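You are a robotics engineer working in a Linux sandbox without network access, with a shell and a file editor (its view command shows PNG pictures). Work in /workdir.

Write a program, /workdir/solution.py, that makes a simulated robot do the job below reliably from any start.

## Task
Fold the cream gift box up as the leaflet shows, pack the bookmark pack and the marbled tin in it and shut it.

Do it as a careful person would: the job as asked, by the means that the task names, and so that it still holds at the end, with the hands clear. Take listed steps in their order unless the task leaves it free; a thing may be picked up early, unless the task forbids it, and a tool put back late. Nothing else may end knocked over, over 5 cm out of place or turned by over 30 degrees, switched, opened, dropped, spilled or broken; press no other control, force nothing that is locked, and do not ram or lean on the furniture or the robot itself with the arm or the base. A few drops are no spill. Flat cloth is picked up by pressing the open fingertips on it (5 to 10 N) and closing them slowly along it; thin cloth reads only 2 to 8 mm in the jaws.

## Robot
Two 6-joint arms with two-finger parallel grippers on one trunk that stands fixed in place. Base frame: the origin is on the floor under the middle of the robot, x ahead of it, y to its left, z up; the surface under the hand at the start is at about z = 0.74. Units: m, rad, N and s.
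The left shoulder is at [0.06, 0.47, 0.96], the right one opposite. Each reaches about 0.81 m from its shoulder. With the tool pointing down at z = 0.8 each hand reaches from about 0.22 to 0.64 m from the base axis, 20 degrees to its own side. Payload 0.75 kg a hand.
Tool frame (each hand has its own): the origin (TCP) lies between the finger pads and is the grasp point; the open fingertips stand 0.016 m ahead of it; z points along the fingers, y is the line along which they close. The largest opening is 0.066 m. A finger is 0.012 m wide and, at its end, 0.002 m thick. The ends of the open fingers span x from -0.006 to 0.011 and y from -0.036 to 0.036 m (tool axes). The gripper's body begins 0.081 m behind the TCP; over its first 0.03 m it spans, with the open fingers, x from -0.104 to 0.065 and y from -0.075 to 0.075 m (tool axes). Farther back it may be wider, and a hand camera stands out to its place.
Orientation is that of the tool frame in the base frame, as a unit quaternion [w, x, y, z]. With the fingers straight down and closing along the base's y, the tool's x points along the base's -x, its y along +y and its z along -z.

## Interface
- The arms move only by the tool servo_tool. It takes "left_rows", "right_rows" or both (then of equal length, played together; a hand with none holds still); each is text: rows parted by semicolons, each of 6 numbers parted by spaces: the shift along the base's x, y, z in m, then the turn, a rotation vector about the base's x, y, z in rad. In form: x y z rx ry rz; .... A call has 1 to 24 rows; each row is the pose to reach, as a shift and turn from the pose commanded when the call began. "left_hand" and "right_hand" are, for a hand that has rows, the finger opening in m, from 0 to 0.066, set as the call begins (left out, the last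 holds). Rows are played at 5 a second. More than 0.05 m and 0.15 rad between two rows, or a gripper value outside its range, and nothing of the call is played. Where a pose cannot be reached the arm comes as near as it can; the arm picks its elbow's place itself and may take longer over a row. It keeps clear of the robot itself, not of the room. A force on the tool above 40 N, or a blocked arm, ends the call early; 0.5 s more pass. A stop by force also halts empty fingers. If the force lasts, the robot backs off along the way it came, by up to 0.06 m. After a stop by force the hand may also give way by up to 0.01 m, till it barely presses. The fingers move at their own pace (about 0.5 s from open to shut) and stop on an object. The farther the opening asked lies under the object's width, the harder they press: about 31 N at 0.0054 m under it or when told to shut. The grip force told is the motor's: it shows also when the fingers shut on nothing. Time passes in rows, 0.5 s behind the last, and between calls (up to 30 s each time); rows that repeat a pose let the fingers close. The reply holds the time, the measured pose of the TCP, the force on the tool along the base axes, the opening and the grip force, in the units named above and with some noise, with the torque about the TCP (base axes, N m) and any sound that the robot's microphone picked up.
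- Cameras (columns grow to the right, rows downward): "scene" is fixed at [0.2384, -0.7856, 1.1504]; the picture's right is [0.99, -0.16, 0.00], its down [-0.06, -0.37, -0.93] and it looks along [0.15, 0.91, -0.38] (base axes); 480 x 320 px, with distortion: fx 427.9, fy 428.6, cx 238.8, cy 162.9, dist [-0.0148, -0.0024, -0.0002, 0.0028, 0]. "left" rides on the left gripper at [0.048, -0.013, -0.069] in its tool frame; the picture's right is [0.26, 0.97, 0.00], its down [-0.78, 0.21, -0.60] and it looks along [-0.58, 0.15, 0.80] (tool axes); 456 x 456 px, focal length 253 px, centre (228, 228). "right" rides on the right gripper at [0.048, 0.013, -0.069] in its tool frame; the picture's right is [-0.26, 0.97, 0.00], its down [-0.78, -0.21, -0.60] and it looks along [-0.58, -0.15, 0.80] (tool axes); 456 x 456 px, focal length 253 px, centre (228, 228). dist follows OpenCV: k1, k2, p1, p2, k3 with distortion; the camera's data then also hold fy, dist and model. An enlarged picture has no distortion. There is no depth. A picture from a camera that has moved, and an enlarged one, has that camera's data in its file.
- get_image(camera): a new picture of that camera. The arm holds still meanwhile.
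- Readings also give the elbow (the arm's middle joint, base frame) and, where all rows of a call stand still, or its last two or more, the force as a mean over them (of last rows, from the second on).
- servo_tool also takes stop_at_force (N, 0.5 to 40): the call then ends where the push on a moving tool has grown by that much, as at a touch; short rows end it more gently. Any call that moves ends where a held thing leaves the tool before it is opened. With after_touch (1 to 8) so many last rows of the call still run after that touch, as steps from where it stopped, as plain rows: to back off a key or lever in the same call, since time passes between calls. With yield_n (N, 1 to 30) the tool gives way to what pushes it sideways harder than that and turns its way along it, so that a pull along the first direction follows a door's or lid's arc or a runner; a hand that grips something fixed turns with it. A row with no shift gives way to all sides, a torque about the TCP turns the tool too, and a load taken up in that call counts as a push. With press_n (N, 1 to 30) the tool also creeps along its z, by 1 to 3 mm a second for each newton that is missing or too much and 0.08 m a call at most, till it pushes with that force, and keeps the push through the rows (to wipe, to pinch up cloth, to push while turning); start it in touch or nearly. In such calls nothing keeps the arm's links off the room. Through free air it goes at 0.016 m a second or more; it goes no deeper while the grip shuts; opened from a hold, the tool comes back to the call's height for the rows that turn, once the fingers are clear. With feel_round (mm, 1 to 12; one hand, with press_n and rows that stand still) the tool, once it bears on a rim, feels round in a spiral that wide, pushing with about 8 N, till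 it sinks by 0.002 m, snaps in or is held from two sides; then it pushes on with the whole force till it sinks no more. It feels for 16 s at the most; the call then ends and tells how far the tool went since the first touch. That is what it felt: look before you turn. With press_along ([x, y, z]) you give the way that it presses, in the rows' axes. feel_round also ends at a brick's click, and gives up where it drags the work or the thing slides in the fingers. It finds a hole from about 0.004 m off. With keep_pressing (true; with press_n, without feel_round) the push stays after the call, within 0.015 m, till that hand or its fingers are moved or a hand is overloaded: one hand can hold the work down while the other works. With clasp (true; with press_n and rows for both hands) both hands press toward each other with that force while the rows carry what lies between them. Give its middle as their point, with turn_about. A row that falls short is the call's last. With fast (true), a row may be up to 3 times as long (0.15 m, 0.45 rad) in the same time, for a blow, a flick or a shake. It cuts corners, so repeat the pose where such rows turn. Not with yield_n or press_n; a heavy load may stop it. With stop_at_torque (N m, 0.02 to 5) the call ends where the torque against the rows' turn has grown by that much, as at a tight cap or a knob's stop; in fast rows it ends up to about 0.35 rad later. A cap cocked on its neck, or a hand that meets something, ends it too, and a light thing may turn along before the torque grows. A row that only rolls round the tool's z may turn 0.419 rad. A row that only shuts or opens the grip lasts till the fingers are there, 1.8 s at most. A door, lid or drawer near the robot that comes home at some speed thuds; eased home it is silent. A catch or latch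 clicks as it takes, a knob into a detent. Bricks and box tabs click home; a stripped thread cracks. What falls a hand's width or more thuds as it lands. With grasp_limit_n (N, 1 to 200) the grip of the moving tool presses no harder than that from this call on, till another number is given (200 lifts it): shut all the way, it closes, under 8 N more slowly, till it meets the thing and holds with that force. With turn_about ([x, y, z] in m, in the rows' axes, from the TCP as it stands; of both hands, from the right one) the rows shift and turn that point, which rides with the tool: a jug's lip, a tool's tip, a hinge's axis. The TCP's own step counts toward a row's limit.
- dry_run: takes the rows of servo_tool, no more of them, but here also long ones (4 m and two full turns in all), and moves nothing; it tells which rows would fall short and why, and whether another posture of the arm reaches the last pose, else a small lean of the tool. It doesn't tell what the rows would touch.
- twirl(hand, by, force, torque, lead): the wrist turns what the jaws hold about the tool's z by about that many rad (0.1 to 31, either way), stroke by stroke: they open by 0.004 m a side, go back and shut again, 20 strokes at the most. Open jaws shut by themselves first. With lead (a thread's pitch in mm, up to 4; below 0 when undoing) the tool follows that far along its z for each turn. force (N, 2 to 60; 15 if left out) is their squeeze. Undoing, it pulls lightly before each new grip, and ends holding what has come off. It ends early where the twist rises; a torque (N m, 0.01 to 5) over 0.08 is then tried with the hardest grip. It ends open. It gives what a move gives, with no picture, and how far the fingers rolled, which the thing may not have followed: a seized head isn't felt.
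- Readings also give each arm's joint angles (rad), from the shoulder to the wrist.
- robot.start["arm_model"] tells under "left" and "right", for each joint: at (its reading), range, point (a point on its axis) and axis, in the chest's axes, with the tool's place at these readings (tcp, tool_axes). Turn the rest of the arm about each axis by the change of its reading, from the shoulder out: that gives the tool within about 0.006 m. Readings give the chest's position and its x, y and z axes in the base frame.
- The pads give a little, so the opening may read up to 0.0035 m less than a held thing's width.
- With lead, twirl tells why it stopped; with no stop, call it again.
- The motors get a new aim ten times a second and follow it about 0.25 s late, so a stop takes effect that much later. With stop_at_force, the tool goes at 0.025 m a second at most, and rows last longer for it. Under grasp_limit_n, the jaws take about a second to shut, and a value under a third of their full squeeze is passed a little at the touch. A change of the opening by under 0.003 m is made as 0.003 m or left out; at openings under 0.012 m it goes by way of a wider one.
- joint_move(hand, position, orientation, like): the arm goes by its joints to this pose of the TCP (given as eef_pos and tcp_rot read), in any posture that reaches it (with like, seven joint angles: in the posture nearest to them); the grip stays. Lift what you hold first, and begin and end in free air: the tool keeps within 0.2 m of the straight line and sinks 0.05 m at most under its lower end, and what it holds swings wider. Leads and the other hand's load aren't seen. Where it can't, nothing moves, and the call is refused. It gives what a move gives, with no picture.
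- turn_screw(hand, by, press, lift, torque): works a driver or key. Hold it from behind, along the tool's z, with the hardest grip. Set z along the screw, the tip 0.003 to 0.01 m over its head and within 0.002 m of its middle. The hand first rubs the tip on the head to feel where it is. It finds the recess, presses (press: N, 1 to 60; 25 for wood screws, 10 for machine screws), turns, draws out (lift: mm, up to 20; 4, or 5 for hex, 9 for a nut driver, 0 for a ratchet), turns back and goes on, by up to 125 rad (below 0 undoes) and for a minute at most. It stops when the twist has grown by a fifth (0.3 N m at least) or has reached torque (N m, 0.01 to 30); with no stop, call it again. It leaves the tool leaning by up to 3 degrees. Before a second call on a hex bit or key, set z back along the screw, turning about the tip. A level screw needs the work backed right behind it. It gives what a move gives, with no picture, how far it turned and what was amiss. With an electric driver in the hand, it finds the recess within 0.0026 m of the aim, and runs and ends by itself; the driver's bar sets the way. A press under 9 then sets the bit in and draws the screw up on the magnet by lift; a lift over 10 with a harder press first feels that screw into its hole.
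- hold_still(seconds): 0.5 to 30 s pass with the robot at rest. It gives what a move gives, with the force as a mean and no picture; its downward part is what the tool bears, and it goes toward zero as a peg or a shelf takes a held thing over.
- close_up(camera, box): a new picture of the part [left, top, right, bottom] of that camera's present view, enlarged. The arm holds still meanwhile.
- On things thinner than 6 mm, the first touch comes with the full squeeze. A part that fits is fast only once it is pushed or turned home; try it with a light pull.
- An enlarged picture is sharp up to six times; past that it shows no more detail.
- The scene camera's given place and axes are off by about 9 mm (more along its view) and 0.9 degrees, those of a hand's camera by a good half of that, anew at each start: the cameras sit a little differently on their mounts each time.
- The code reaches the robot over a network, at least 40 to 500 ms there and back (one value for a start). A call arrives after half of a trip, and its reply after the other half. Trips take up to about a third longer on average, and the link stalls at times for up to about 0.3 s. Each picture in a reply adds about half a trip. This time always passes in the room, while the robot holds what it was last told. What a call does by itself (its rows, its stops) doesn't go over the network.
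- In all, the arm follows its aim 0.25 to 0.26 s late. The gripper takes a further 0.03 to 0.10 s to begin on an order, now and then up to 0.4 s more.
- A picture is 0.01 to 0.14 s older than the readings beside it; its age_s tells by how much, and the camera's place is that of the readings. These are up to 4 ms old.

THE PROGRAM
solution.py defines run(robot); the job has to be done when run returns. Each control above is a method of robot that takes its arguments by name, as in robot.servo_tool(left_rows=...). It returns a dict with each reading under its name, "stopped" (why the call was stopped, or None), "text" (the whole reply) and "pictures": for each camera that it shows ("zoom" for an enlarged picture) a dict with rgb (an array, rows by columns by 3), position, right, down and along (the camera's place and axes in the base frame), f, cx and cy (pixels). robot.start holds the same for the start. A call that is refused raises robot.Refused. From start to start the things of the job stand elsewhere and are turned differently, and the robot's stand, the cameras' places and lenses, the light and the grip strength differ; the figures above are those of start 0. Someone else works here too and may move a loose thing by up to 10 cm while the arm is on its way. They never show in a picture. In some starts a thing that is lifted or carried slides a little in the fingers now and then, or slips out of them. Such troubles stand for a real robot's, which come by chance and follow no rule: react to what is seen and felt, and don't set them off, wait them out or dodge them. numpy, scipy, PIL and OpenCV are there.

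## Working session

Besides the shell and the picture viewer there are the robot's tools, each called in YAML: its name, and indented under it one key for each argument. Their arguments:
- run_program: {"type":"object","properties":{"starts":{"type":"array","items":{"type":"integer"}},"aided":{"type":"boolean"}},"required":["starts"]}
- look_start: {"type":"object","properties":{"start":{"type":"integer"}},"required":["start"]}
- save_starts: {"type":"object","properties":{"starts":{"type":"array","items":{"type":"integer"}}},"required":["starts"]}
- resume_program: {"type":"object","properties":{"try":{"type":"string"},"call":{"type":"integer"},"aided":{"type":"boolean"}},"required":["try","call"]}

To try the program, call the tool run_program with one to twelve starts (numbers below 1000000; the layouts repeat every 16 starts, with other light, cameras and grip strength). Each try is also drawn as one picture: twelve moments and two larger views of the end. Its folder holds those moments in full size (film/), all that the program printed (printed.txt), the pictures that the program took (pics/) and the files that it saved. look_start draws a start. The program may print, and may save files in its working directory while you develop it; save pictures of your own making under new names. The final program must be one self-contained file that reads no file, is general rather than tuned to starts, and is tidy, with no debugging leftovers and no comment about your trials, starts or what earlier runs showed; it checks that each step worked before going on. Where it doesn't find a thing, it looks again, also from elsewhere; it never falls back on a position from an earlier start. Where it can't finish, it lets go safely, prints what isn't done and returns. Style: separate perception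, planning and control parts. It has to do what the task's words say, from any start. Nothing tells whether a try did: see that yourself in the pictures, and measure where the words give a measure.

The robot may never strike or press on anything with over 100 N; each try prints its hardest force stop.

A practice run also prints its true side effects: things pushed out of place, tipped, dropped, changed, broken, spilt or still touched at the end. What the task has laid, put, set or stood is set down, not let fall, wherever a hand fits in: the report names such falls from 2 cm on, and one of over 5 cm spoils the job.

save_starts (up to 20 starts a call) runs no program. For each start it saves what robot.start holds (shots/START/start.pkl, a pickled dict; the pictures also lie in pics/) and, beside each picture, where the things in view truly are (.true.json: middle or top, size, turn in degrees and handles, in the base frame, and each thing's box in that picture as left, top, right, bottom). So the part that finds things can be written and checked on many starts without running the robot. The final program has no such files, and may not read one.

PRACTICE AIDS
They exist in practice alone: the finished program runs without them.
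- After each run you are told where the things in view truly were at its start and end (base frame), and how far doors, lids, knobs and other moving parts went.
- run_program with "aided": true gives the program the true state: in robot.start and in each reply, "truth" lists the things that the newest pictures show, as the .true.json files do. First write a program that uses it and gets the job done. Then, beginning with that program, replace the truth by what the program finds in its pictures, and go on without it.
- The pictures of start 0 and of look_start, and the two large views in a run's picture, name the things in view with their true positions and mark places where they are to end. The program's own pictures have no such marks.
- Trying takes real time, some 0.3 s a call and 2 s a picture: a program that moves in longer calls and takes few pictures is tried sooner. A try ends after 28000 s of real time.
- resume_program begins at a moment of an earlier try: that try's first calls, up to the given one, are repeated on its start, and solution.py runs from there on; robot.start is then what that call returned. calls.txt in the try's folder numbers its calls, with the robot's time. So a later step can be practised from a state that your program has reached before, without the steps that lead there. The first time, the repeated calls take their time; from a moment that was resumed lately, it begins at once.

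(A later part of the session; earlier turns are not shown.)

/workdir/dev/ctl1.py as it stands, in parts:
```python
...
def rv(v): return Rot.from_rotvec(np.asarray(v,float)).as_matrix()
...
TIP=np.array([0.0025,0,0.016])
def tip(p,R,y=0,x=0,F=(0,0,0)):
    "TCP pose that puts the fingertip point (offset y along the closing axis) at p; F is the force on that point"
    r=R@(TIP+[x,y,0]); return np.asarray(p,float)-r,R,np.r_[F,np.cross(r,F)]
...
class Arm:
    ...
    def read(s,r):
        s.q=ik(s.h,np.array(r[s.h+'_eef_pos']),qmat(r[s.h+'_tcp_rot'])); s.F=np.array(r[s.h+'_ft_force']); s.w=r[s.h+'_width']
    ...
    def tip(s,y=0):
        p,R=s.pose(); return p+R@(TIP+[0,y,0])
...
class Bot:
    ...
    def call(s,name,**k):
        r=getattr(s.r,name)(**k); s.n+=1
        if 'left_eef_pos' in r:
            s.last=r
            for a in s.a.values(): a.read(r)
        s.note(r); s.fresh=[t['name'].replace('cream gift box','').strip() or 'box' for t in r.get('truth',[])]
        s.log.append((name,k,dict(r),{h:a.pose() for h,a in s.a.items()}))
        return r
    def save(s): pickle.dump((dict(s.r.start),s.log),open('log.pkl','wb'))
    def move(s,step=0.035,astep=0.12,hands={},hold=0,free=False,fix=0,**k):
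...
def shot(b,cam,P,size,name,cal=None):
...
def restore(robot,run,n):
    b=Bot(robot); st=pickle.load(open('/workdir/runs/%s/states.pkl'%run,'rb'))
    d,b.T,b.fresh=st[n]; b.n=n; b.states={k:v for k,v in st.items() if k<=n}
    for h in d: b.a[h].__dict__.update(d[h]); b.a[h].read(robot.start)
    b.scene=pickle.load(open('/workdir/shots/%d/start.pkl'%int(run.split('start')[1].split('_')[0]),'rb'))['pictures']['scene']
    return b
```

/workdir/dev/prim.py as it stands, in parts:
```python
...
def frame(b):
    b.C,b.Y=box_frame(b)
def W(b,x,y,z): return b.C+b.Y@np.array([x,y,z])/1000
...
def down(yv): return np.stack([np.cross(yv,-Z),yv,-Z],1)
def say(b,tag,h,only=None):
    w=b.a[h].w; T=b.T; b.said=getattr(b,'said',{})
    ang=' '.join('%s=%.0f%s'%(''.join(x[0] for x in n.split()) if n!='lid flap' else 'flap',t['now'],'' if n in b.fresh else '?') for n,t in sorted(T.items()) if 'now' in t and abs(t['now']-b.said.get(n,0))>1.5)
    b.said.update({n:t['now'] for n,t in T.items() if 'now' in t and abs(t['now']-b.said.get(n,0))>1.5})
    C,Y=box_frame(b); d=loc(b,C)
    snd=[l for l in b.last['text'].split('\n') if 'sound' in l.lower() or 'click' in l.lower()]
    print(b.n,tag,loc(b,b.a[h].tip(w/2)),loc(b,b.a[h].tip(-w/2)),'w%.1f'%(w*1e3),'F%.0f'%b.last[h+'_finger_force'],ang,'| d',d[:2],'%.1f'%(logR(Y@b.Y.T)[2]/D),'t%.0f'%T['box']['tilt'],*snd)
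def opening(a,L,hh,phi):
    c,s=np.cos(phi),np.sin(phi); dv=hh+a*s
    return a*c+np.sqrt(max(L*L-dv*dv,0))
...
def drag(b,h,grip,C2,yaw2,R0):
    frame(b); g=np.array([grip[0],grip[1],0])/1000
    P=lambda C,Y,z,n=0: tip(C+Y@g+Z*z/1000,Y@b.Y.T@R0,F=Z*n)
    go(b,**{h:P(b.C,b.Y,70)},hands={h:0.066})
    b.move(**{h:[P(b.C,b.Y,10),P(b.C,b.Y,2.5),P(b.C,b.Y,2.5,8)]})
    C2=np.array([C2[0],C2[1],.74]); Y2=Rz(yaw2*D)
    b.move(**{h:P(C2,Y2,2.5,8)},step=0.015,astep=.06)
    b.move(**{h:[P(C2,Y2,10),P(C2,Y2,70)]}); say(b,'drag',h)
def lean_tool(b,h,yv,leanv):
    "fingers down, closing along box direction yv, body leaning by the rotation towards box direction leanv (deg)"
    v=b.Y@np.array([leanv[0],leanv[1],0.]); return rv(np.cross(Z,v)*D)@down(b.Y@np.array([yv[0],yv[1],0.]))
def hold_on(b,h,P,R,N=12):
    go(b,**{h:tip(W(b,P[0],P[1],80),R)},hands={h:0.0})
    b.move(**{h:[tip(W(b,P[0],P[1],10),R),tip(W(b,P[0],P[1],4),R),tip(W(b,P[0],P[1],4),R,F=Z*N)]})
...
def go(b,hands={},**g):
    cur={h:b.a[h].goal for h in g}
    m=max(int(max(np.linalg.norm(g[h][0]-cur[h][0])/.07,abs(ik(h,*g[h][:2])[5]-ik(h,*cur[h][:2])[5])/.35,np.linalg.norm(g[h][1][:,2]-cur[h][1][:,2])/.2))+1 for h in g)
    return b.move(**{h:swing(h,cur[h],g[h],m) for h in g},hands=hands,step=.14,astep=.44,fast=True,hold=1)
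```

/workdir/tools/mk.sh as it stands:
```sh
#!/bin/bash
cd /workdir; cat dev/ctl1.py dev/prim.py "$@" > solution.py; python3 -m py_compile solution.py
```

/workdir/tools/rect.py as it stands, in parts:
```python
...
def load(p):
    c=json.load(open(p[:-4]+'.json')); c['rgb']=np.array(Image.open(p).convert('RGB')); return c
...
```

View /workdir/tmp/m.png

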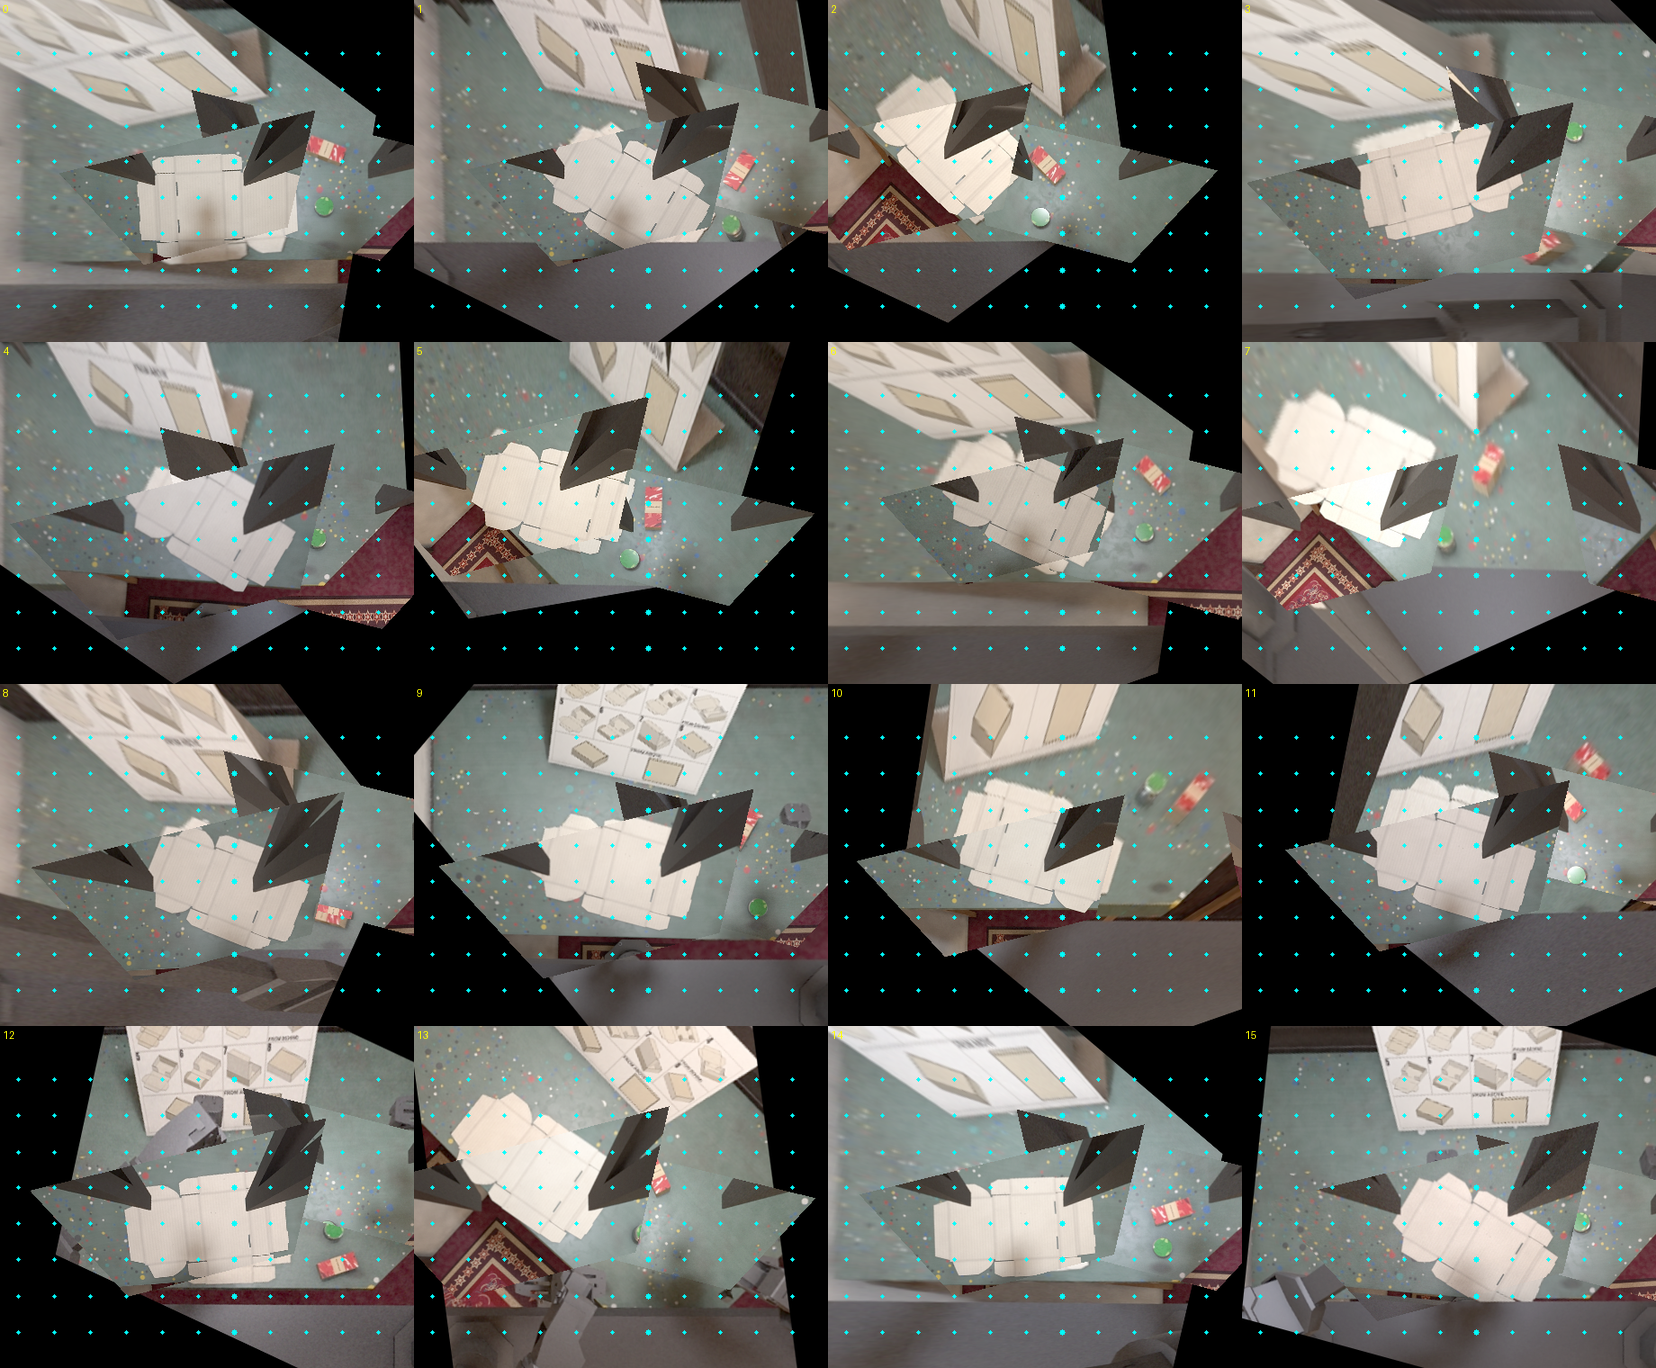

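```bash
cd /workdir; cat > tmp/a6.py <<'EOF'
import pickle,sys,numpy as np
exec(open('dev/ctl1.py').read())
st,log=pickle.load(open('runs/%s/log.pkl'%sys.argv[1],'rb')); n0=int(sys.argv[2]); h=sys.argv[5]
for i,(name,k,r,P) in enumerate(log):
    n=n0+i+1
    if int(sys.argv[3])<=n<=int(sys.argv[4]) and 'left_eef_pos' in r:
        p,R=P[h]; print(n,name,len(k.get(h+'_rows','').split(';')),p+R@TIP,r[h+'_ft_force'],r[h+'_wrist_torque'],r['stopped'])
EOF
python3 tmp/a6.py 025_start12 87 111 118 left;  python3 tmp/a6.py 025_start12 87 143 150 left
```

```text
111 servo_tool 4 [0.3982 0.0952 0.8217] [-0.2, -1.3, -5.9] [-0.04, -0.18, 0.16] None
112 servo_tool 1 [0.3984 0.0951 0.8224] [0.6, -2.2, -5.8] [-0.05, -0.18, 0.15] None
114 servo_tool 3 [0.3961 0.139  0.8059] [-6.4, 5.7, 0.5] [-0.22, -0.24, 0.07] None
115 servo_tool 4 [0.3938 0.14   0.7434] [-0.3, 3.1, 25.5] [0.37, 1.0, -0.25] None
116 servo_tool 12 [0.3881 0.3022 0.7443] [4.8, -6.1, 6.7] [-0.07, 0.06, 0.27] None
117 servo_tool 3 [0.3908 0.3111 0.8094] [0.0, 0.4, -4.9] [-0.06, -0.2, 0.1] None
118 servo_tool 8 [0.3951 0.0018 0.7732] [-7.7, 11.0, 1.8] [-0.13, -0.09, 0.03] None
143 servo_tool 4 [0.3911 0.0594 0.8088] [-0.2, -0.1, -5.0] [-0.18, -0.18, -0.01] None
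144 servo_tool 2 [0.3905 0.0592 0.8379] [1.3, -1.5, -5.1] [-0.12, -0.19, -0.01] None
145 servo_tool 9 [0.3829 0.3161 0.8086] [7.5, -2.3, -3.6] [0.11, 0.24, -0.1] None
146 servo_tool 4 [0.3813 0.3176 0.7434] [-3.8, 4.6, 32.9] [0.2, 1.01, -0.36] None
147 servo_tool 10 [0.3859 0.312  0.7442] [4.6, -2.0, 2.3] [0.09, 0.34, -0.08] stopped in row 3 (left hand): the force on the tool passed its limit at 40 N (the readings are from after the stop); the commanded pose is now the measured one
148 servo_tool 7 [0.3842 0.1707 0.8097] [-0.6, 0.5, -5.9] [-0.13, -0.18, 0.06] None
149 servo_tool 4 [0.351  0.1064 0.8148] [-0.1, 0.9, 2.6] [-0.02, 0.03, 0.04] None
150 servo_tool 4 [0.3533 0.1029 0.746 ] [-7.5, 7.4, 26.0] [0.17, 0.11, 0.04] None
```

```bash
cd /workdir; cat >> dev/prim.py <<'EOF'
def claw2(b,h,H,e,L,th0,a,phi,s,lean=0,N=18,F=12,over=0,hold=0,name='',side=0,top=None):
    frame(b); Hw=W(b,H[0],H[1],0); ew=b.Y@np.array([e[0],e[1],0.]); k=np.cross(ew,Z)
    R=lambda f: rv(k*f*D)@rv(ew*lean*D)@down(s*ew)
    A=lambda z,f,w,n=0,a=a: tip(Hw-ew*a/1000+Z*(z+2.5+3*abs(np.sin(lean*D))+2*np.sin(max(f,0)*D))/1000,R(f),-s*w/2000,F=Z*n)
    f0=0 if th0>4 else -2.5
    hh=L*np.sin(th0*D); w0=a+L*np.cos(th0*D)
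    go(b,**{h:A((top or hh)+20,f0,66,0,a-side)},hands={h:0.066})
    b.move(**{h:[A(10,f0,66,0,a-side),A(6,f0,66),A(0,f0,66),A(0,f0,66,N/2),A(0,f0,66,N)]},step=0.02)
    b.move(**{h:A(0,f0,w0,N)},hands={h:0.0},hold=3,grasp_limit_n=F); say(b,name+' close',h)
    w0=b.a[h].w*1000; a2=w0-L*np.cos(th0*D)
    fs=np.linspace(f0,phi,int(np.ceil((phi-f0)/8.4))+1)[1:]
    b.move(**{h:[A(0,f,opening(a2,L,hh,f*D),N) for f in fs]},astep=.149); say(b,'  roll',h)
    if over:
        b.move(**{h:A(0,phi,10,N*.7)},hands={h:0.0},hold=4,grasp_limit_n=over); say(b,'  over',h)
    if hold: b.call('hold_still',seconds=hold); say(b,'  held',h)
    w=b.a[h].w*1000; w2=min(66,max(w+16,50))
    b.move(**{h:[A(0,phi*.8,(w+w2)/2,5),A(3,phi*.6,w2),A(8,phi*.4,w2),A((top or L*.8)+20,0,w2)]},hands={h:w2/1000},grasp_limit_n=200)
    say(b,'  open',h)
def scoop2(b,h,x=0,t0=40,r=38):
    frame(b); ew=b.Y@np.array([0,1.,0]); k=b.Y@np.array([1.,0,0]); th0=b.T['front wall']['now']
    R=lambda t: rv(k*t*D)@down(ew)
    O=lambda y,z,t,w,F=(0,0): tip(W(b,x,y,z),R(t),-w/2000,F=b.Y@np.array([0,F[0],F[1]]))
    arc=lambda a: O(-66.6-r*np.cos(a*D)-1.4*np.sin(a*D),max(1.4+r*np.sin(a*D)-1.4*np.cos(a*D),2),t0,66,(-5*np.sin(a*D),-5*np.cos(a*D)))
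    go(b,**{h:O(-150,70,t0,66)},hands={h:0.066})
    b.move(**{h:[O(-140,12,t0,66),O(-130,3,t0,66),O(-115,3,t0,66)]},step=.02); say(b,'under',h)
    b.move(**{h:[arc(a) for a in np.arange(10,51,10)]},step=.01); say(b,' lift',h)
    shot(b,'scene',W(b,0,-50,40),0.11,'lift')
    b.move(**{h:[arc(a) for a in np.arange(60,91,10)]},step=.01); say(b,' up',h)
    shot(b,'scene',W(b,0,-50,40),0.11,'up')
    b.move(**{h:O(-68,39,t0,42,(-6,0))},hands={h:0.042},hold=1); say(b,' near',h)
    b.move(**{h:[O(-68,39,20,42,(-4,4)),O(-68,39,8,42,(-2,8)),O(-69,34,0,42,(0,8))]},step=.008,astep=.08); say(b,' over',h)
    shot(b,'scene',W(b,0,-50,40),0.11,'over')
    b.move(**{h:[O(-69,20,0,36,(0,8))]},step=.006,hands={h:0.036}); say(b,' down',h)
    shot(b,'scene',W(b,0,-50,40),0.11,'down')
    b.move(**{h:[O(-68,16,0,10,(0,4))]},hands={h:0.0},hold=5); say(b,' pinch',h)
    shot(b,'scene',W(b,0,-50,40),0.11,'pinch')
EOF
sed -i 's/P(b.C,b.Y,2.5,8)/P(b.C,b.Y,3.5,5)/; s/P(C2,Y2,2.5,8)/P(C2,Y2,3.5,5)/; s/P(b.C,b.Y,2.5),/P(b.C,b.Y,3.5),/' dev/prim.py
cat > dev/e12.py <<'EOF'
def run(robot):
    b=restore(robot,'025_start12',143); b.call('get_image',camera='scene')
    try:
        claw2(b,'left',(0,-113.7),(0,-1),50.6,b.T['wall top']['now'],24,46,-1,over=22,hold=4,name='h2')
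        for i in range(2):
            th=b.T['front wall']['now']
            claw2(b,'left',(0,-66.6),(0,-1),48.5,th,min(61-48.5*np.cos(th*D),24),32,-1,name='h1',side=10,top=60)
            if b.T['front wall']['now']>14: break
        shot(b,'scene',W(b,0,-50,30),0.13,'h1')
        drag(b,'left',(0,140),(0.385,0.01),0,lean_tool(b,'left',(1,0),(0,15))); frame(b)
        hold_on(b,'left',(-45,5),lean_tool(b,'left',(1,0),(0,38)),12); say(b,'hold','left')
        scoop2(b,'right')
    finally: b.save()
EOF
tools/mk.sh dev/e12.py
```

```text
(no output)
```

resume_program:
  try: "025_start12"
  call: 143
  aided: true

```text
start 12: the program ran to its end; ended at 318 s after 33 calls; force stops 0; side effects: keepsake left back ear is still touched; picture: runs/026_start12/film.png
truly, at the start (base frame, m): cream gift box middle [0.387, 0.029, 0.741], turned 2.0 degrees; bookmark pack middle [0.295, -0.261, 0.749], turned -161.0 degrees; cream gift box inside top [0.387, 0.031, 0.743], turned 2.0 degrees; marbled tin middle [0.39, -0.251, 0.75], turned 44.0 degrees; cream gift box back wall middle [0.384, 0.119, 0.741], turned to -0.0 degrees (shut 90.0, open 0.0); cream gift box left back ear middle [0.269, 0.115, 0.741], turned to 0.0 degrees (shut 90.0, open 0.0); cream gift box left side middle [0.272, 0.026, 0.741], turned to 0.0 degrees (shut 90.0, open 0.0); cream gift box lid middle [0.382, 0.204, 0.741], turned to -0.0 degrees (shut 90.0, open 0.0); cream gift box left lid wing middle [0.277, 0.204, 0.741], turned to 0.0 degrees (shut 90.0, open 0.0); cream gift box front wall middle [0.389, -0.061, 0.741], turned to -0.0 degrees (shut 90.0, open 0.0); cream gift box right back ear middle [0.499, 0.122, 0.741], turned to 0.0 degrees (shut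 90.0, open 0.0); cream gift box left front ear middle [0.274, -0.067, 0.741], turned to -0.0 degrees (shut 90.0, open 0.0); cream gift box right side middle [0.502, 0.032, 0.741], turned to 0.0 degrees (shut 90.0, open 0.0); cream gift box inner wall middle [0.391, -0.115, 0.741], turned to 0.0 degrees (shut 90.0, open 0.0); cream gift box wall top middle [0.39, -0.088, 0.741], turned to -0.0 degrees (shut 90.0, open 0.0); cream gift box right lid wing middle [0.486, 0.21, 0.741], turned to 0.0 degrees (shut 90.0, open 0.0)
truly, at the end (base frame, m): cream gift box middle [0.4, 0.031, 0.741], turned 9.0 degrees; bookmark pack middle [0.295, -0.261, 0.749], turned -161.0 degrees; cream gift box inside top [0.399, 0.032, 0.743], turned 9.0 degrees; marbled tin middle [0.39, -0.251, 0.75], turned 44.0 degrees; cream gift box front wall middle [0.414, -0.059, 0.742], turned to -0.1 degrees (shut 90.0, open 0.0); cream gift box inner wall middle [0.417, -0.08, 0.771], turned to 1.1 degrees (shut 90.0, open 0.0); cream gift box wall top middle [0.417, -0.081, 0.745], turned to 91.6 degrees (shut 90.0, open 0.0); cream gift box left front ear middle [0.349, -0.049, 0.764], turned to 75.1 degrees (shut 90.0, open 0.0); cream gift box left side middle [0.31, 0.017, 0.765], turned to 92.2 degrees (shut 90.0, open 0.0); cream gift box left back ear middle [0.327, 0.076, 0.764], turned to 104.8 degrees (shut 90.0, open 0.0); cream gift box right front ear middle [0.481, -0.028, 0.772], turned to 75.2 degrees (shut 90.0, open 0.0); cream gift box back wall middle [0.386, 0.12, 0.742], turned to 0.3 degrees (shut 90.0, open 0.0); cream gift box right back ear middle [0.462, 0.105, 0.772], turned to 88.0 degrees (shut 90.0, open 0.0); cream gift box right side middle [0.497, 0.046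, 0.764], turned to 73.3 degrees (shut 90.0, open 0.0); cream gift box lid middle [0.372, 0.204, 0.742], turned to -0.3 degrees (shut 90.0, open 0.0); cream gift box left lid wing middle [0.269, 0.19, 0.747], turned to 17.6 degrees (shut 90.0, open 0.0)
truly, parts that move: cream gift box back wall turns from 90 (shut) to 0 (open) degrees: -0 at the start, -0.3 to 0.7 on the way, 0.3 at the end; cream gift box left back ear turns from 90 (shut) to 0 (open) degrees: 0 at the start, 0 to 105 on the way, 104.8 at the end; cream gift box left side turns from 90 (shut) to 0 (open) degrees: 0 at the start, 0 to 92.2 on the way, 92.2 at the end; cream gift box lid turns from 90 (shut) to 0 (open) degrees: -0 at the start, -0.3 to 0.5 on the way, -0.3 at the end; cream gift box left lid wing turns from 90 (shut) to 0 (open) degrees: 0 at the start, 0 to 17.6 on the way, 17.6 at the end; cream gift box front wall turns from 90 (shut) to 0 (open) degrees: -0 at the start, -0.8 to 20.2 on the way, -0.1 at the end; cream gift box right back ear turns from 90 (shut) to 0 (open) degrees: 0 at the start, 0 to 89.6 on the way, 88 at the end; cream gift box left front ear turns from 90 (shut) to 0 (open) degrees: -0 at the start, -1.2 to 137.6 on the way, 75.1 at the end
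147 h2 close [ -5.  -84.3   2. ] [  -5.3 -130.7    2. ] w46.4 F0 lbe=94 lfe=76 llw=18 ls=74 flap=18? rbe=88 rfe=75 rlw=10? rs=73 wt=75 | d [-1.3  4.2] -0.3 t0
148   roll [ -3.6 -85.2   2.6] [ -4.  -95.9  13.4] w15.2 F0 iw=6 lfe=86 rfe=86 wt=139 | d [-1.4  3.2] -0.2 t0
149   over [ -3.4 -86.2   2.3] [ -3.5 -93.2   9.6] w10.1 F20 iw=1 lfe=93 rfe=93 wt=155 | d [-1.6  2.1] 0.2 t0
150   held [ -3.3 -86.4   2.4] [ -3.4 -93.1   9.4] w9.7 F20  | d [-1.6  2.1] 0.2 t0
151   open [ -1.3 -90.7  61.2] [  -1.1 -140.6   61.3] w49.9 F0 lfe=76 rfe=75 wt=92 | d [-1.8  2.2] 0.4 t0
154 h1 close [ -0.7 -54.1   2.1] [  -1.  -114.5   -0.6] w60.5 F10  | d [-0.  -0.5] -0.0 t0
155   roll [ -4.9 -57.    3.3] [ -5.6 -93.4  25.2] w42.5 F6 fw=20 wt=110 | d [-1.9 11.8] -1.4 t0
156   open [ -1.1 -53.8  81.9] [  -0.9 -112.3   82.2] w58.5 F0 fw=16 wt=92 | d [-1.9 13.6] -1.2 t0
161 drag [ 32.1 -41.6  70.3] [-33.4 -42.   69.9] w65.5 F0  | d [  14.8 -171.1] 2.3 t0
163 hold [-35.8   3.5  12.4] [-35.8   3.5  12.4] w0.0 F26 fw=-0 lbe=98 ls=92 | d [-4.8  1.4] 1.2 t0
165 under [  0.8 -65.6  44.1] [   0.5 -115.7    2. ] w65.5 F0  | d [-0.1 -0.1] -0.0 t0
166  lift [ -2.3 -35.5  78.5] [ -2.6 -84.9  35.5] w65.5 F1 iw=3 lbe=100 rfe=77 wt=126 | d [0.6 2.7] 1.5 t0
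168  up [  4.7 -22.3  84.4] [  3.9 -72.4  41.6] w65.9 F2 lbe=104 rfe=78 wt=128 | d [3.3 7.9] 4.2 t0
170  near [-10.9 -22.5  67.9] [-10.7 -54.8  40.3] w42.5 F0 iw=1 rfe=75 wt=92 | d [3.4 8.8] 4.8 t0
171  over [ -4.1 -31.6  22.5] [ -4.2 -74.1  23.3] w42.5 F0  | d [3.4 8.8] 4.8 t0
173  down [ -4.1 -36.4   8.4] [ -4.1 -72.7   9. ] w36.3 F0  | d [3.4 8.8] 4.8 t0
175  pinch [ -1.8 -66.6   8.4] [ -1.8 -66.6   8.4] w0.0 F26  | d [3.4 8.8] 4.8 t0
calls 176
```

```bash
cd /workdir; ls runs/026_start12; python3 -c "
from PIL import Image
i=Image.open('runs/026_start12/shots.png'); print(i.size)"
```

```text
calls.txt
film
film.png
log.pkl
pics
printed.txt
shots.png
solution.py
states.pkl
(1600, 800)
```

View /workdir/runs/026_start12/shots.png

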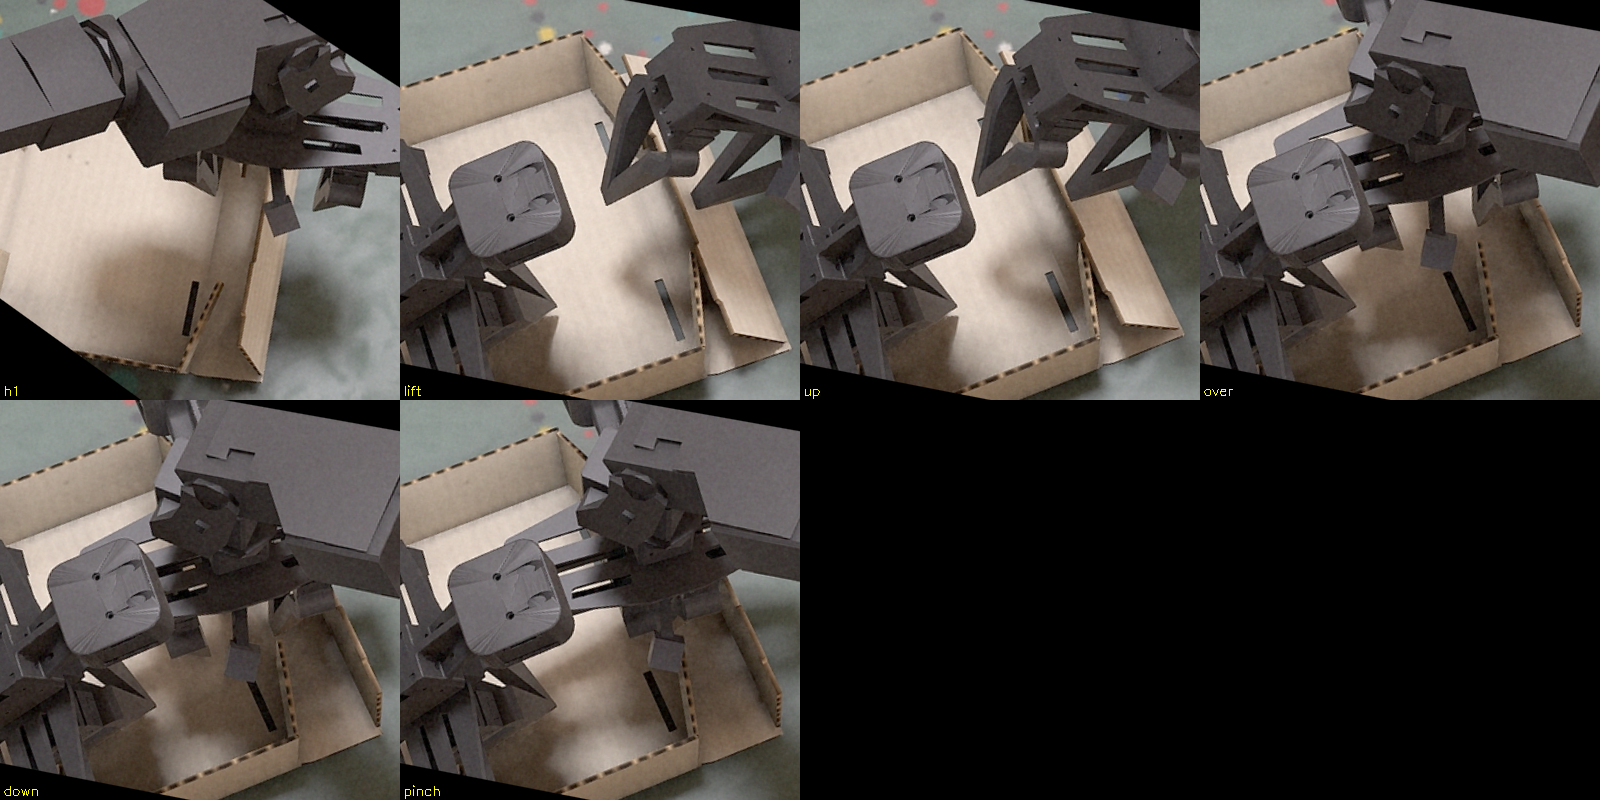

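```bash
cd /workdir; cat > dev/e12.py <<'EOF'
def run(robot):
    b=restore(robot,'026_start12',161); b.call('get_image',camera='scene')
    try:
        frame(b)
        hold_on(b,'left',(0,18),lean_tool(b,'left',(1,0),(0,38)),12); say(b,'hold','left')
        scoop2(b,'right')
    finally: b.save()
EOF
tools/mk.sh dev/e12.py
```

```text
(no output)
```

resume_program:
  try: "026_start12"
  call: 161
  aided: true

```text
start 12: the program ran to its end; ended at 318 s after 16 calls; force stops 1, the hardest at 42 N; side effects: keepsake is still touched; keepsake front is still touched; keepsake inner is still touched; picture: runs/027_start12/film.png
truly, at the start (base frame, m): cream gift box middle [0.387, 0.029, 0.741], turned 2.0 degrees; bookmark pack middle [0.295, -0.261, 0.749], turned -161.0 degrees; cream gift box inside top [0.387, 0.031, 0.743], turned 2.0 degrees; marbled tin middle [0.39, -0.251, 0.75], turned 44.0 degrees; cream gift box back wall middle [0.384, 0.119, 0.741], turned to -0.0 degrees (shut 90.0, open 0.0); cream gift box left back ear middle [0.269, 0.115, 0.741], turned to 0.0 degrees (shut 90.0, open 0.0); cream gift box left side middle [0.272, 0.026, 0.741], turned to 0.0 degrees (shut 90.0, open 0.0); cream gift box lid middle [0.382, 0.204, 0.741], turned to -0.0 degrees (shut 90.0, open 0.0); cream gift box left lid wing middle [0.277, 0.204, 0.741], turned to 0.0 degrees (shut 90.0, open 0.0); cream gift box front wall middle [0.389, -0.061, 0.741], turned to -0.0 degrees (shut 90.0, open 0.0); cream gift box right back ear middle [0.499, 0.122, 0.741], turned to 0.0 degrees (shut 90.0, open 0.0); cream gift box left front ear middle [0.274, -0.067, 0.741], turned to -0.0 degrees (shut 90.0, open 0.0); cream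 gift box right side middle [0.502, 0.032, 0.741], turned to 0.0 degrees (shut 90.0, open 0.0); cream gift box inner wall middle [0.391, -0.115, 0.741], turned to 0.0 degrees (shut 90.0, open 0.0); cream gift box wall top middle [0.39, -0.088, 0.741], turned to -0.0 degrees (shut 90.0, open 0.0); cream gift box right lid wing middle [0.486, 0.21, 0.741], turned to 0.0 degrees (shut 90.0, open 0.0)
truly, at the end (base frame, m): cream gift box middle [0.408, 0.012, 0.741], turned 2.0 degrees; bookmark pack middle [0.295, -0.261, 0.749], turned -161.0 degrees; cream gift box inside top [0.408, 0.013, 0.743], turned 2.0 degrees; marbled tin middle [0.39, -0.251, 0.75], turned 44.0 degrees; cream gift box wall top middle [0.411, -0.052, 0.788], turned to 97.3 degrees (shut 90.0, open 0.0); cream gift box inner wall middle [0.41, -0.04, 0.766], turned to 61.3 degrees (shut 90.0, open 0.0); cream gift box front wall middle [0.411, -0.055, 0.765], turned to 88.7 degrees (shut 90.0, open 0.0); cream gift box back wall middle [0.405, 0.102, 0.741], turned to 0.0 degrees (shut 90.0, open 0.0); cream gift box right front ear middle [0.473, -0.049, 0.765], turned to 89.5 degrees (shut 90.0, open 0.0); cream gift box left back ear middle [0.341, 0.071, 0.765], turned to 93.5 degrees (shut 90.0, open 0.0); cream gift box left front ear middle [0.349, -0.054, 0.765], turned to 89.6 degrees (shut 90.0, open 0.0); cream gift box right side middle [0.5, 0.015, 0.765], turned to 90.3 degrees (shut 90.0, open 0.0); cream gift box left side middle [0.317, 0.008, 0.765], turned to 90.7 degrees (shut 90.0, open 0.0); cream gift box lid middle [0.402, 0.187, 0.741], turned to -0.0 degrees (shut 90.0, open 0.0); cream gift box left lid wing middle [0.298, 0.186, 0.747], turned to 17.6 degrees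 (shut 90.0, open 0.0); cream gift box right lid wing middle [0.506, 0.194, 0.744], turned to 9.8 degrees (shut 90.0, open 0.0)
truly, parts that move: cream gift box back wall turns from 90 (shut) to 0 (open) degrees: -0 at the start, -0.3 to 0.3 on the way, 0 at the end; cream gift box left back ear turns from 90 (shut) to 0 (open) degrees: 0 at the start, 0 to 93.6 on the way, 93.5 at the end; cream gift box left side turns from 90 (shut) to 0 (open) degrees: 0 at the start, 0 to 91.2 on the way, 90.7 at the end; cream gift box lid turns from 90 (shut) to 0 (open) degrees: -0 at the start, -0.4 to 0.2 on the way, -0 at the end; cream gift box left lid wing turns from 90 (shut) to 0 (open) degrees: 0 at the start, 0 to 17.6 on the way, 17.6 at the end; cream gift box front wall turns from 90 (shut) to 0 (open) degrees: -0 at the start, -0.1 to 93.7 on the way, 88.7 at the end; cream gift box right back ear turns from 90 (shut) to 0 (open) degrees: 0 at the start, 0 to 88.1 on the way, 88 at the end; cream gift box left front ear turns from 90 (shut) to 0 (open) degrees: -0 at the start, -0 to 113.8 on the way, 89.6 at the end
164 hold [ 0.5 17.9  5.8] [ 0.5 17.9  5.8] w0.0 F26 fw=14 lbe=94 lfe=75 llw=18 ls=75 flap=18 rbe=88? rfe=74 rlw=10? rs=73 wt=92 | d [ 1.3 -1.7] 0.1 t0
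166 under [  0.5 -64.4  44.3] [   0.4 -114.6    2.1] w65.5 F0  | d [ 0.3 -0. ] 0.0 t0
167  lift [  2.  -41.9  72.7] [  1.4 -92.1  30. ] w65.9 F1 fw=49 rfe=77 wt=90 | d [ 0.2 -0.2] -0.1 t0
169  up [  1.8 -19.4  83.3] [  1.1 -69.6  40.5] w65.9 F1 fw=87 lfe=109 rfe=110 rs=75 wt=70 | d [ 0.2 -0.3] -0.1 t0
171  near [ -1.4 -32.4  67. ] [ -1.5 -64.7  39.4] w42.5 F1 fw=94 lfe=114 ls=79 rfe=115 rs=78 wt=66 | d [ 0.2 -0.3] -0.1 t0
172  over [ 18.2 -40.3  47.3] [ 18.7 -83.2  46.4] w42.9 F2 fw=84 iw=8 lfe=98 ls=91 rfe=91 rs=90 wt=95 | d [4.6 2.7] 0.0 t0
STOP stopped in row 3 (right hand): the force on the tool passed its limit at 42 N (the readings are from after the stop) (hand on the other arm); the commanded pose is now the measured one []
174  down [ 13.5 -39.7  36. ] [ 13.9 -75.6  35.2] w35.9 F0 fw=88 iw=25 lfe=90 rfe=90 wt=97 | d [ 6.3 -3.4] -0.7 t0
176  pinch [ 11.7 -59.6  32.4] [ 11.3 -74.4  32.1] w14.8 F22 iw=61 | d [ 4.9 -7.4] -1.0 t0
calls 177
```

View /workdir/runs/027_start12/shots.png

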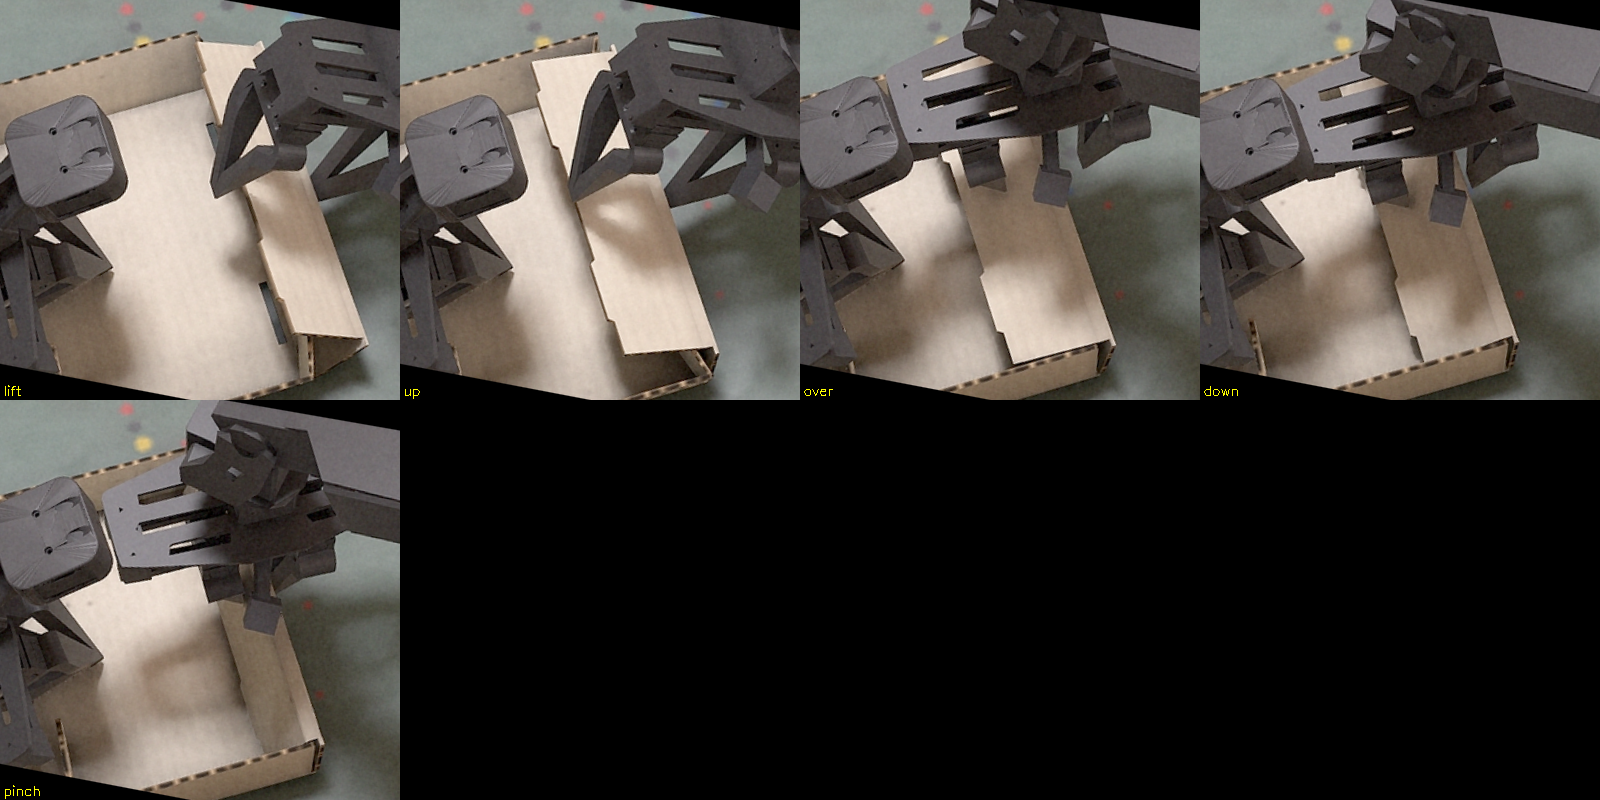

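```bash
cd /workdir; cat > dev/e12.py <<'EOF'
def run(robot):
    b=restore(robot,'027_start12',171); b.call('get_image',camera='scene'); h='right'; x=0
    try:
        frame(b); ew=b.Y@np.array([0,1.,0]); k=b.Y@np.array([1.,0,0])
        R=lambda t: rv(k*t*D)@down(ew)
        O=lambda y,z,t,w,F=(0,0): tip(W(b,x,y,z),R(t),-w/2000,F=b.Y@np.array([0,F[0],F[1]]))
        b.move(**{h:[O(-68,36,30,42,(-4,2)),O(-68,25,20,42,(-2,6))]},step=.008,astep=.08); say(b,' over',h)
        p,Rl=b.a['left'].goal[:2]
        b.move(left=[(p+Z*.006,Rl),(p+Z*.05+ew*.05,Rl),(p+Z*.08+ew*.1,Rl)]); say(b,' free',h)
        b.move(**{h:[O(-68,24,0,34,(0,6))]},step=.006,astep=.08,hands={h:0.034}); say(b,' down',h)
        shot(b,'scene',W(b,0,-50,40),0.11,'down')
        b.move(**{h:[O(-68,14,0,10,(0,3))]},hands={h:0.0},hold=5,step=.004); say(b,' pinch',h); print(b.last['text'][:300])
        b.move(**{h:[O(-68,14,0,10)]*2+[O(-68,80,0,10)]},hands={h:0.04}); say(b,' open',h)
        shot(b,'scene',W(b,0,-50,40),0.11,'pinch')
    finally: b.save()
EOF
tools/mk.sh dev/e12.py
```

```text
(no output)
```

resume_program:
  try: "027_start12"
  call: 171
  aided: true

```text
start 12: the program ran to its end; ended at 321 s after 8 calls; force stops 0; side effects: none; picture: runs/028_start12/film.png
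truly, at the start (base frame, m): cream gift box middle [0.387, 0.029, 0.741], turned 2.0 degrees; bookmark pack middle [0.295, -0.261, 0.749], turned -161.0 degrees; cream gift box inside top [0.387, 0.031, 0.743], turned 2.0 degrees; marbled tin middle [0.39, -0.251, 0.75], turned 44.0 degrees; cream gift box back wall middle [0.384, 0.119, 0.741], turned to -0.0 degrees (shut 90.0, open 0.0); cream gift box left back ear middle [0.269, 0.115, 0.741], turned to 0.0 degrees (shut 90.0, open 0.0); cream gift box left side middle [0.272, 0.026, 0.741], turned to 0.0 degrees (shut 90.0, open 0.0); cream gift box lid middle [0.382, 0.204, 0.741], turned to -0.0 degrees (shut 90.0, open 0.0); cream gift box left lid wing middle [0.277, 0.204, 0.741], turned to 0.0 degrees (shut 90.0, open 0.0); cream gift box front wall middle [0.389, -0.061, 0.741], turned to -0.0 degrees (shut 90.0, open 0.0); cream gift box right back ear middle [0.499, 0.122, 0.741], turned to 0.0 degrees (shut 90.0, open 0.0); cream gift box left front ear middle [0.274, -0.067, 0.741], turned to -0.0 degrees (shut 90.0, open 0.0); cream gift box right side middle [0.502, 0.032, 0.741], turned to 0.0 degrees (shut 90.0, open 0.0); cream gift box inner wall middle [0.391, -0.115, 0.741], turned to 0.0 degrees (shut 90.0, open 0.0); cream gift box wall top middle [0.39, -0.088, 0.741], turned to -0.0 degrees (shut 90.0, open 0.0); cream gift box right lid wing middle [0.486, 0.21, 0.741], turned to 0.0 degrees (shut 90.0, open 0.0)
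truly, at the end (base frame, m): cream gift box middle [0.404, 0.02, 0.741], turned 3.0 degrees; bookmark pack middle [0.295, -0.261, 0.749], turned -161.0 degrees; cream gift box inside top [0.404, 0.022, 0.743], turned 3.0 degrees; marbled tin middle [0.39, -0.251, 0.75], turned 44.0 degrees; cream gift box inner wall middle [0.408, -0.051, 0.796], turned to 1.5 degrees (shut 90.0, open 0.0); cream gift box wall top middle [0.409, -0.073, 0.78], turned to 92.2 degrees (shut 90.0, open 0.0); cream gift box front wall middle [0.409, -0.061, 0.76], turned to 51.2 degrees (shut 90.0, open 0.0); cream gift box right front ear middle [0.476, -0.045, 0.77], turned to 78.7 degrees (shut 90.0, open 0.0); cream gift box left front ear middle [0.34, -0.052, 0.77], turned to 78.7 degrees (shut 90.0, open 0.0); cream gift box back wall middle [0.399, 0.11, 0.741], turned to -0.0 degrees (shut 90.0, open 0.0); cream gift box lid middle [0.395, 0.195, 0.742], turned to 0.0 degrees (shut 90.0, open 0.0); cream gift box left back ear middle [0.331, 0.078, 0.77], turned to 93.5 degrees (shut 90.0, open 0.0); cream gift box right back ear middle [0.471, 0.088, 0.77], turned to 88.0 degrees (shut 90.0, open 0.0); cream gift box right side middle [0.5, 0.025, 0.765], turned to 79.0 degrees (shut 90.0, open 0.0); cream gift box left side middle [0.308, 0.015, 0.765], turned to 79.0 degrees (shut 90.0, open 0.0); cream gift box left lid wing middle [0.291, 0.192, 0.747], turned to 17.6 degrees (shut 90.0, open 0.0)
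truly, parts that move: cream gift box back wall turns from 90 (shut) to 0 (open) degrees: -0 at the start, -0 to 0.2 on the way, -0 at the end; cream gift box left back ear turns from 90 (shut) to 0 (open) degrees: 0 at the start, 0 to 93.5 on the way, 93.5 at the end; cream gift box left side turns from 90 (shut) to 0 (open) degrees: 0 at the start, 0 to 91.7 on the way, 79 at the end; cream gift box lid turns from 90 (shut) to 0 (open) degrees: -0 at the start, -0.1 to -0 on the way, 0 at the end; cream gift box left lid wing turns from 90 (shut) to 0 (open) degrees: 0 at the start, 0 to 17.6 on the way, 17.6 at the end; cream gift box front wall turns from 90 (shut) to 0 (open) degrees: -0 at the start, -0 to 93.7 on the way, 51.2 at the end; cream gift box right back ear turns from 90 (shut) to 0 (open) degrees: 0 at the start, 0 to 88 on the way, 88 at the end; cream gift box left front ear turns from 90 (shut) to 0 (open) degrees: -0 at the start, -0 to 113.9 on the way, 78.7 at the end
173  over [ -0.2 -27.8  53. ] [  0.6 -66.4  38.5] w41.3 F0 fw=92 iw=14 lbe=94 lfe=114 llw=18 ls=85 flap=18? rbe=88 rfe=114 rlw=10? rs=85 wt=71 | d [0.3 0.3] 0.1 t0
174  free [ -0.2 -26.   45.9] [  0.1 -65.4  31.2] w42.1 F0 iw=6 ls=92 rs=92 wt=89 | d [0.8 1.9] 0.2 t0
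175  down [  1.6 -24.2  45.6] [  1.6 -61.3  44.4] w37.1 F10 iw=10 wt=88 | d [2.1 4.2] 0.1 t0
177  pinch [  1.7 -28.4  46. ] [  1.7 -61.2  44.2] w32.8 F21 lfe=112 rfe=112 | d [2.3 4.2] 0.1 t0
time: 319.4
left_eef_pos: [0.3882, 0.1489, 0.8332]
left_tcp_rot: [0.226, 0.639, 0.703, -0.217]
left_ft_force: [6.1, -4.3, -5.2]
left_mean force: [6.06, -4.08, -5.58]
left_wrist_torque: [0.02, -0.12, 0.18]
left_width: 0.0
left_finger_force: 25.7
left_joint angles: [0.565, 0.407, 0.0, 1.981, 1.019, 0.
178  open [  2.  -44.4  79.3] [  1.8 -84.2  79.5] w39.8 F0 fw=51 iw=2 lfe=79 ls=79 rfe=79 rs=79 wt=92 | d [1.1 1.8] 0.1 t0
calls 179
```

```bash
cd /workdir
cat > dev/e12.py <<'EOF'
def run(robot):
    b=restore(robot,'027_start12',176); b.call('get_image',camera='scene'); h='right'; x=0
    try:
        frame(b); ew=b.Y@np.array([0,1.,0]); k=b.Y@np.array([1.,0,0])
        R=lambda t: rv(k*t*D)@down(ew)
        O=lambda y,z,t,w,F=(0,0): tip(W(b,x,y,z),R(t),-w/2000,F=b.Y@np.array([0,F[0],F[1]]))
        p,Rl=b.a['left'].goal[:2]
        b.move(left=[(p+Z*.006,Rl),(p+Z*.05+ew*.05,Rl),(p+Z*.08+ew*.1,Rl)]); say(b,' free',h)
        b.move(**{h:[O(-75,24,0,24,(0,3))]},step=.006,astep=.08,hands={h:0.024}); say(b,' down',h)
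        b.move(**{h:[O(-68,14,0,10,(0,3))]},hands={h:0.0},hold=5,step=.004); say(b,' pinch',h); print([l for l in b.last['text'].split('\n') if not l.startswith(('left','right','chest','time'))][:3])
        b.move(**{h:[O(-68,14,0,10)]*2+[O(-68,80,0,10)]},hands={h:0.04}); say(b,' open',h)
        shot(b,'scene',W(b,0,-50,40),0.11,'pinch')
    finally: b.save()
EOF
tools/mk.sh dev/e12.py
```

```text
(no output)
```

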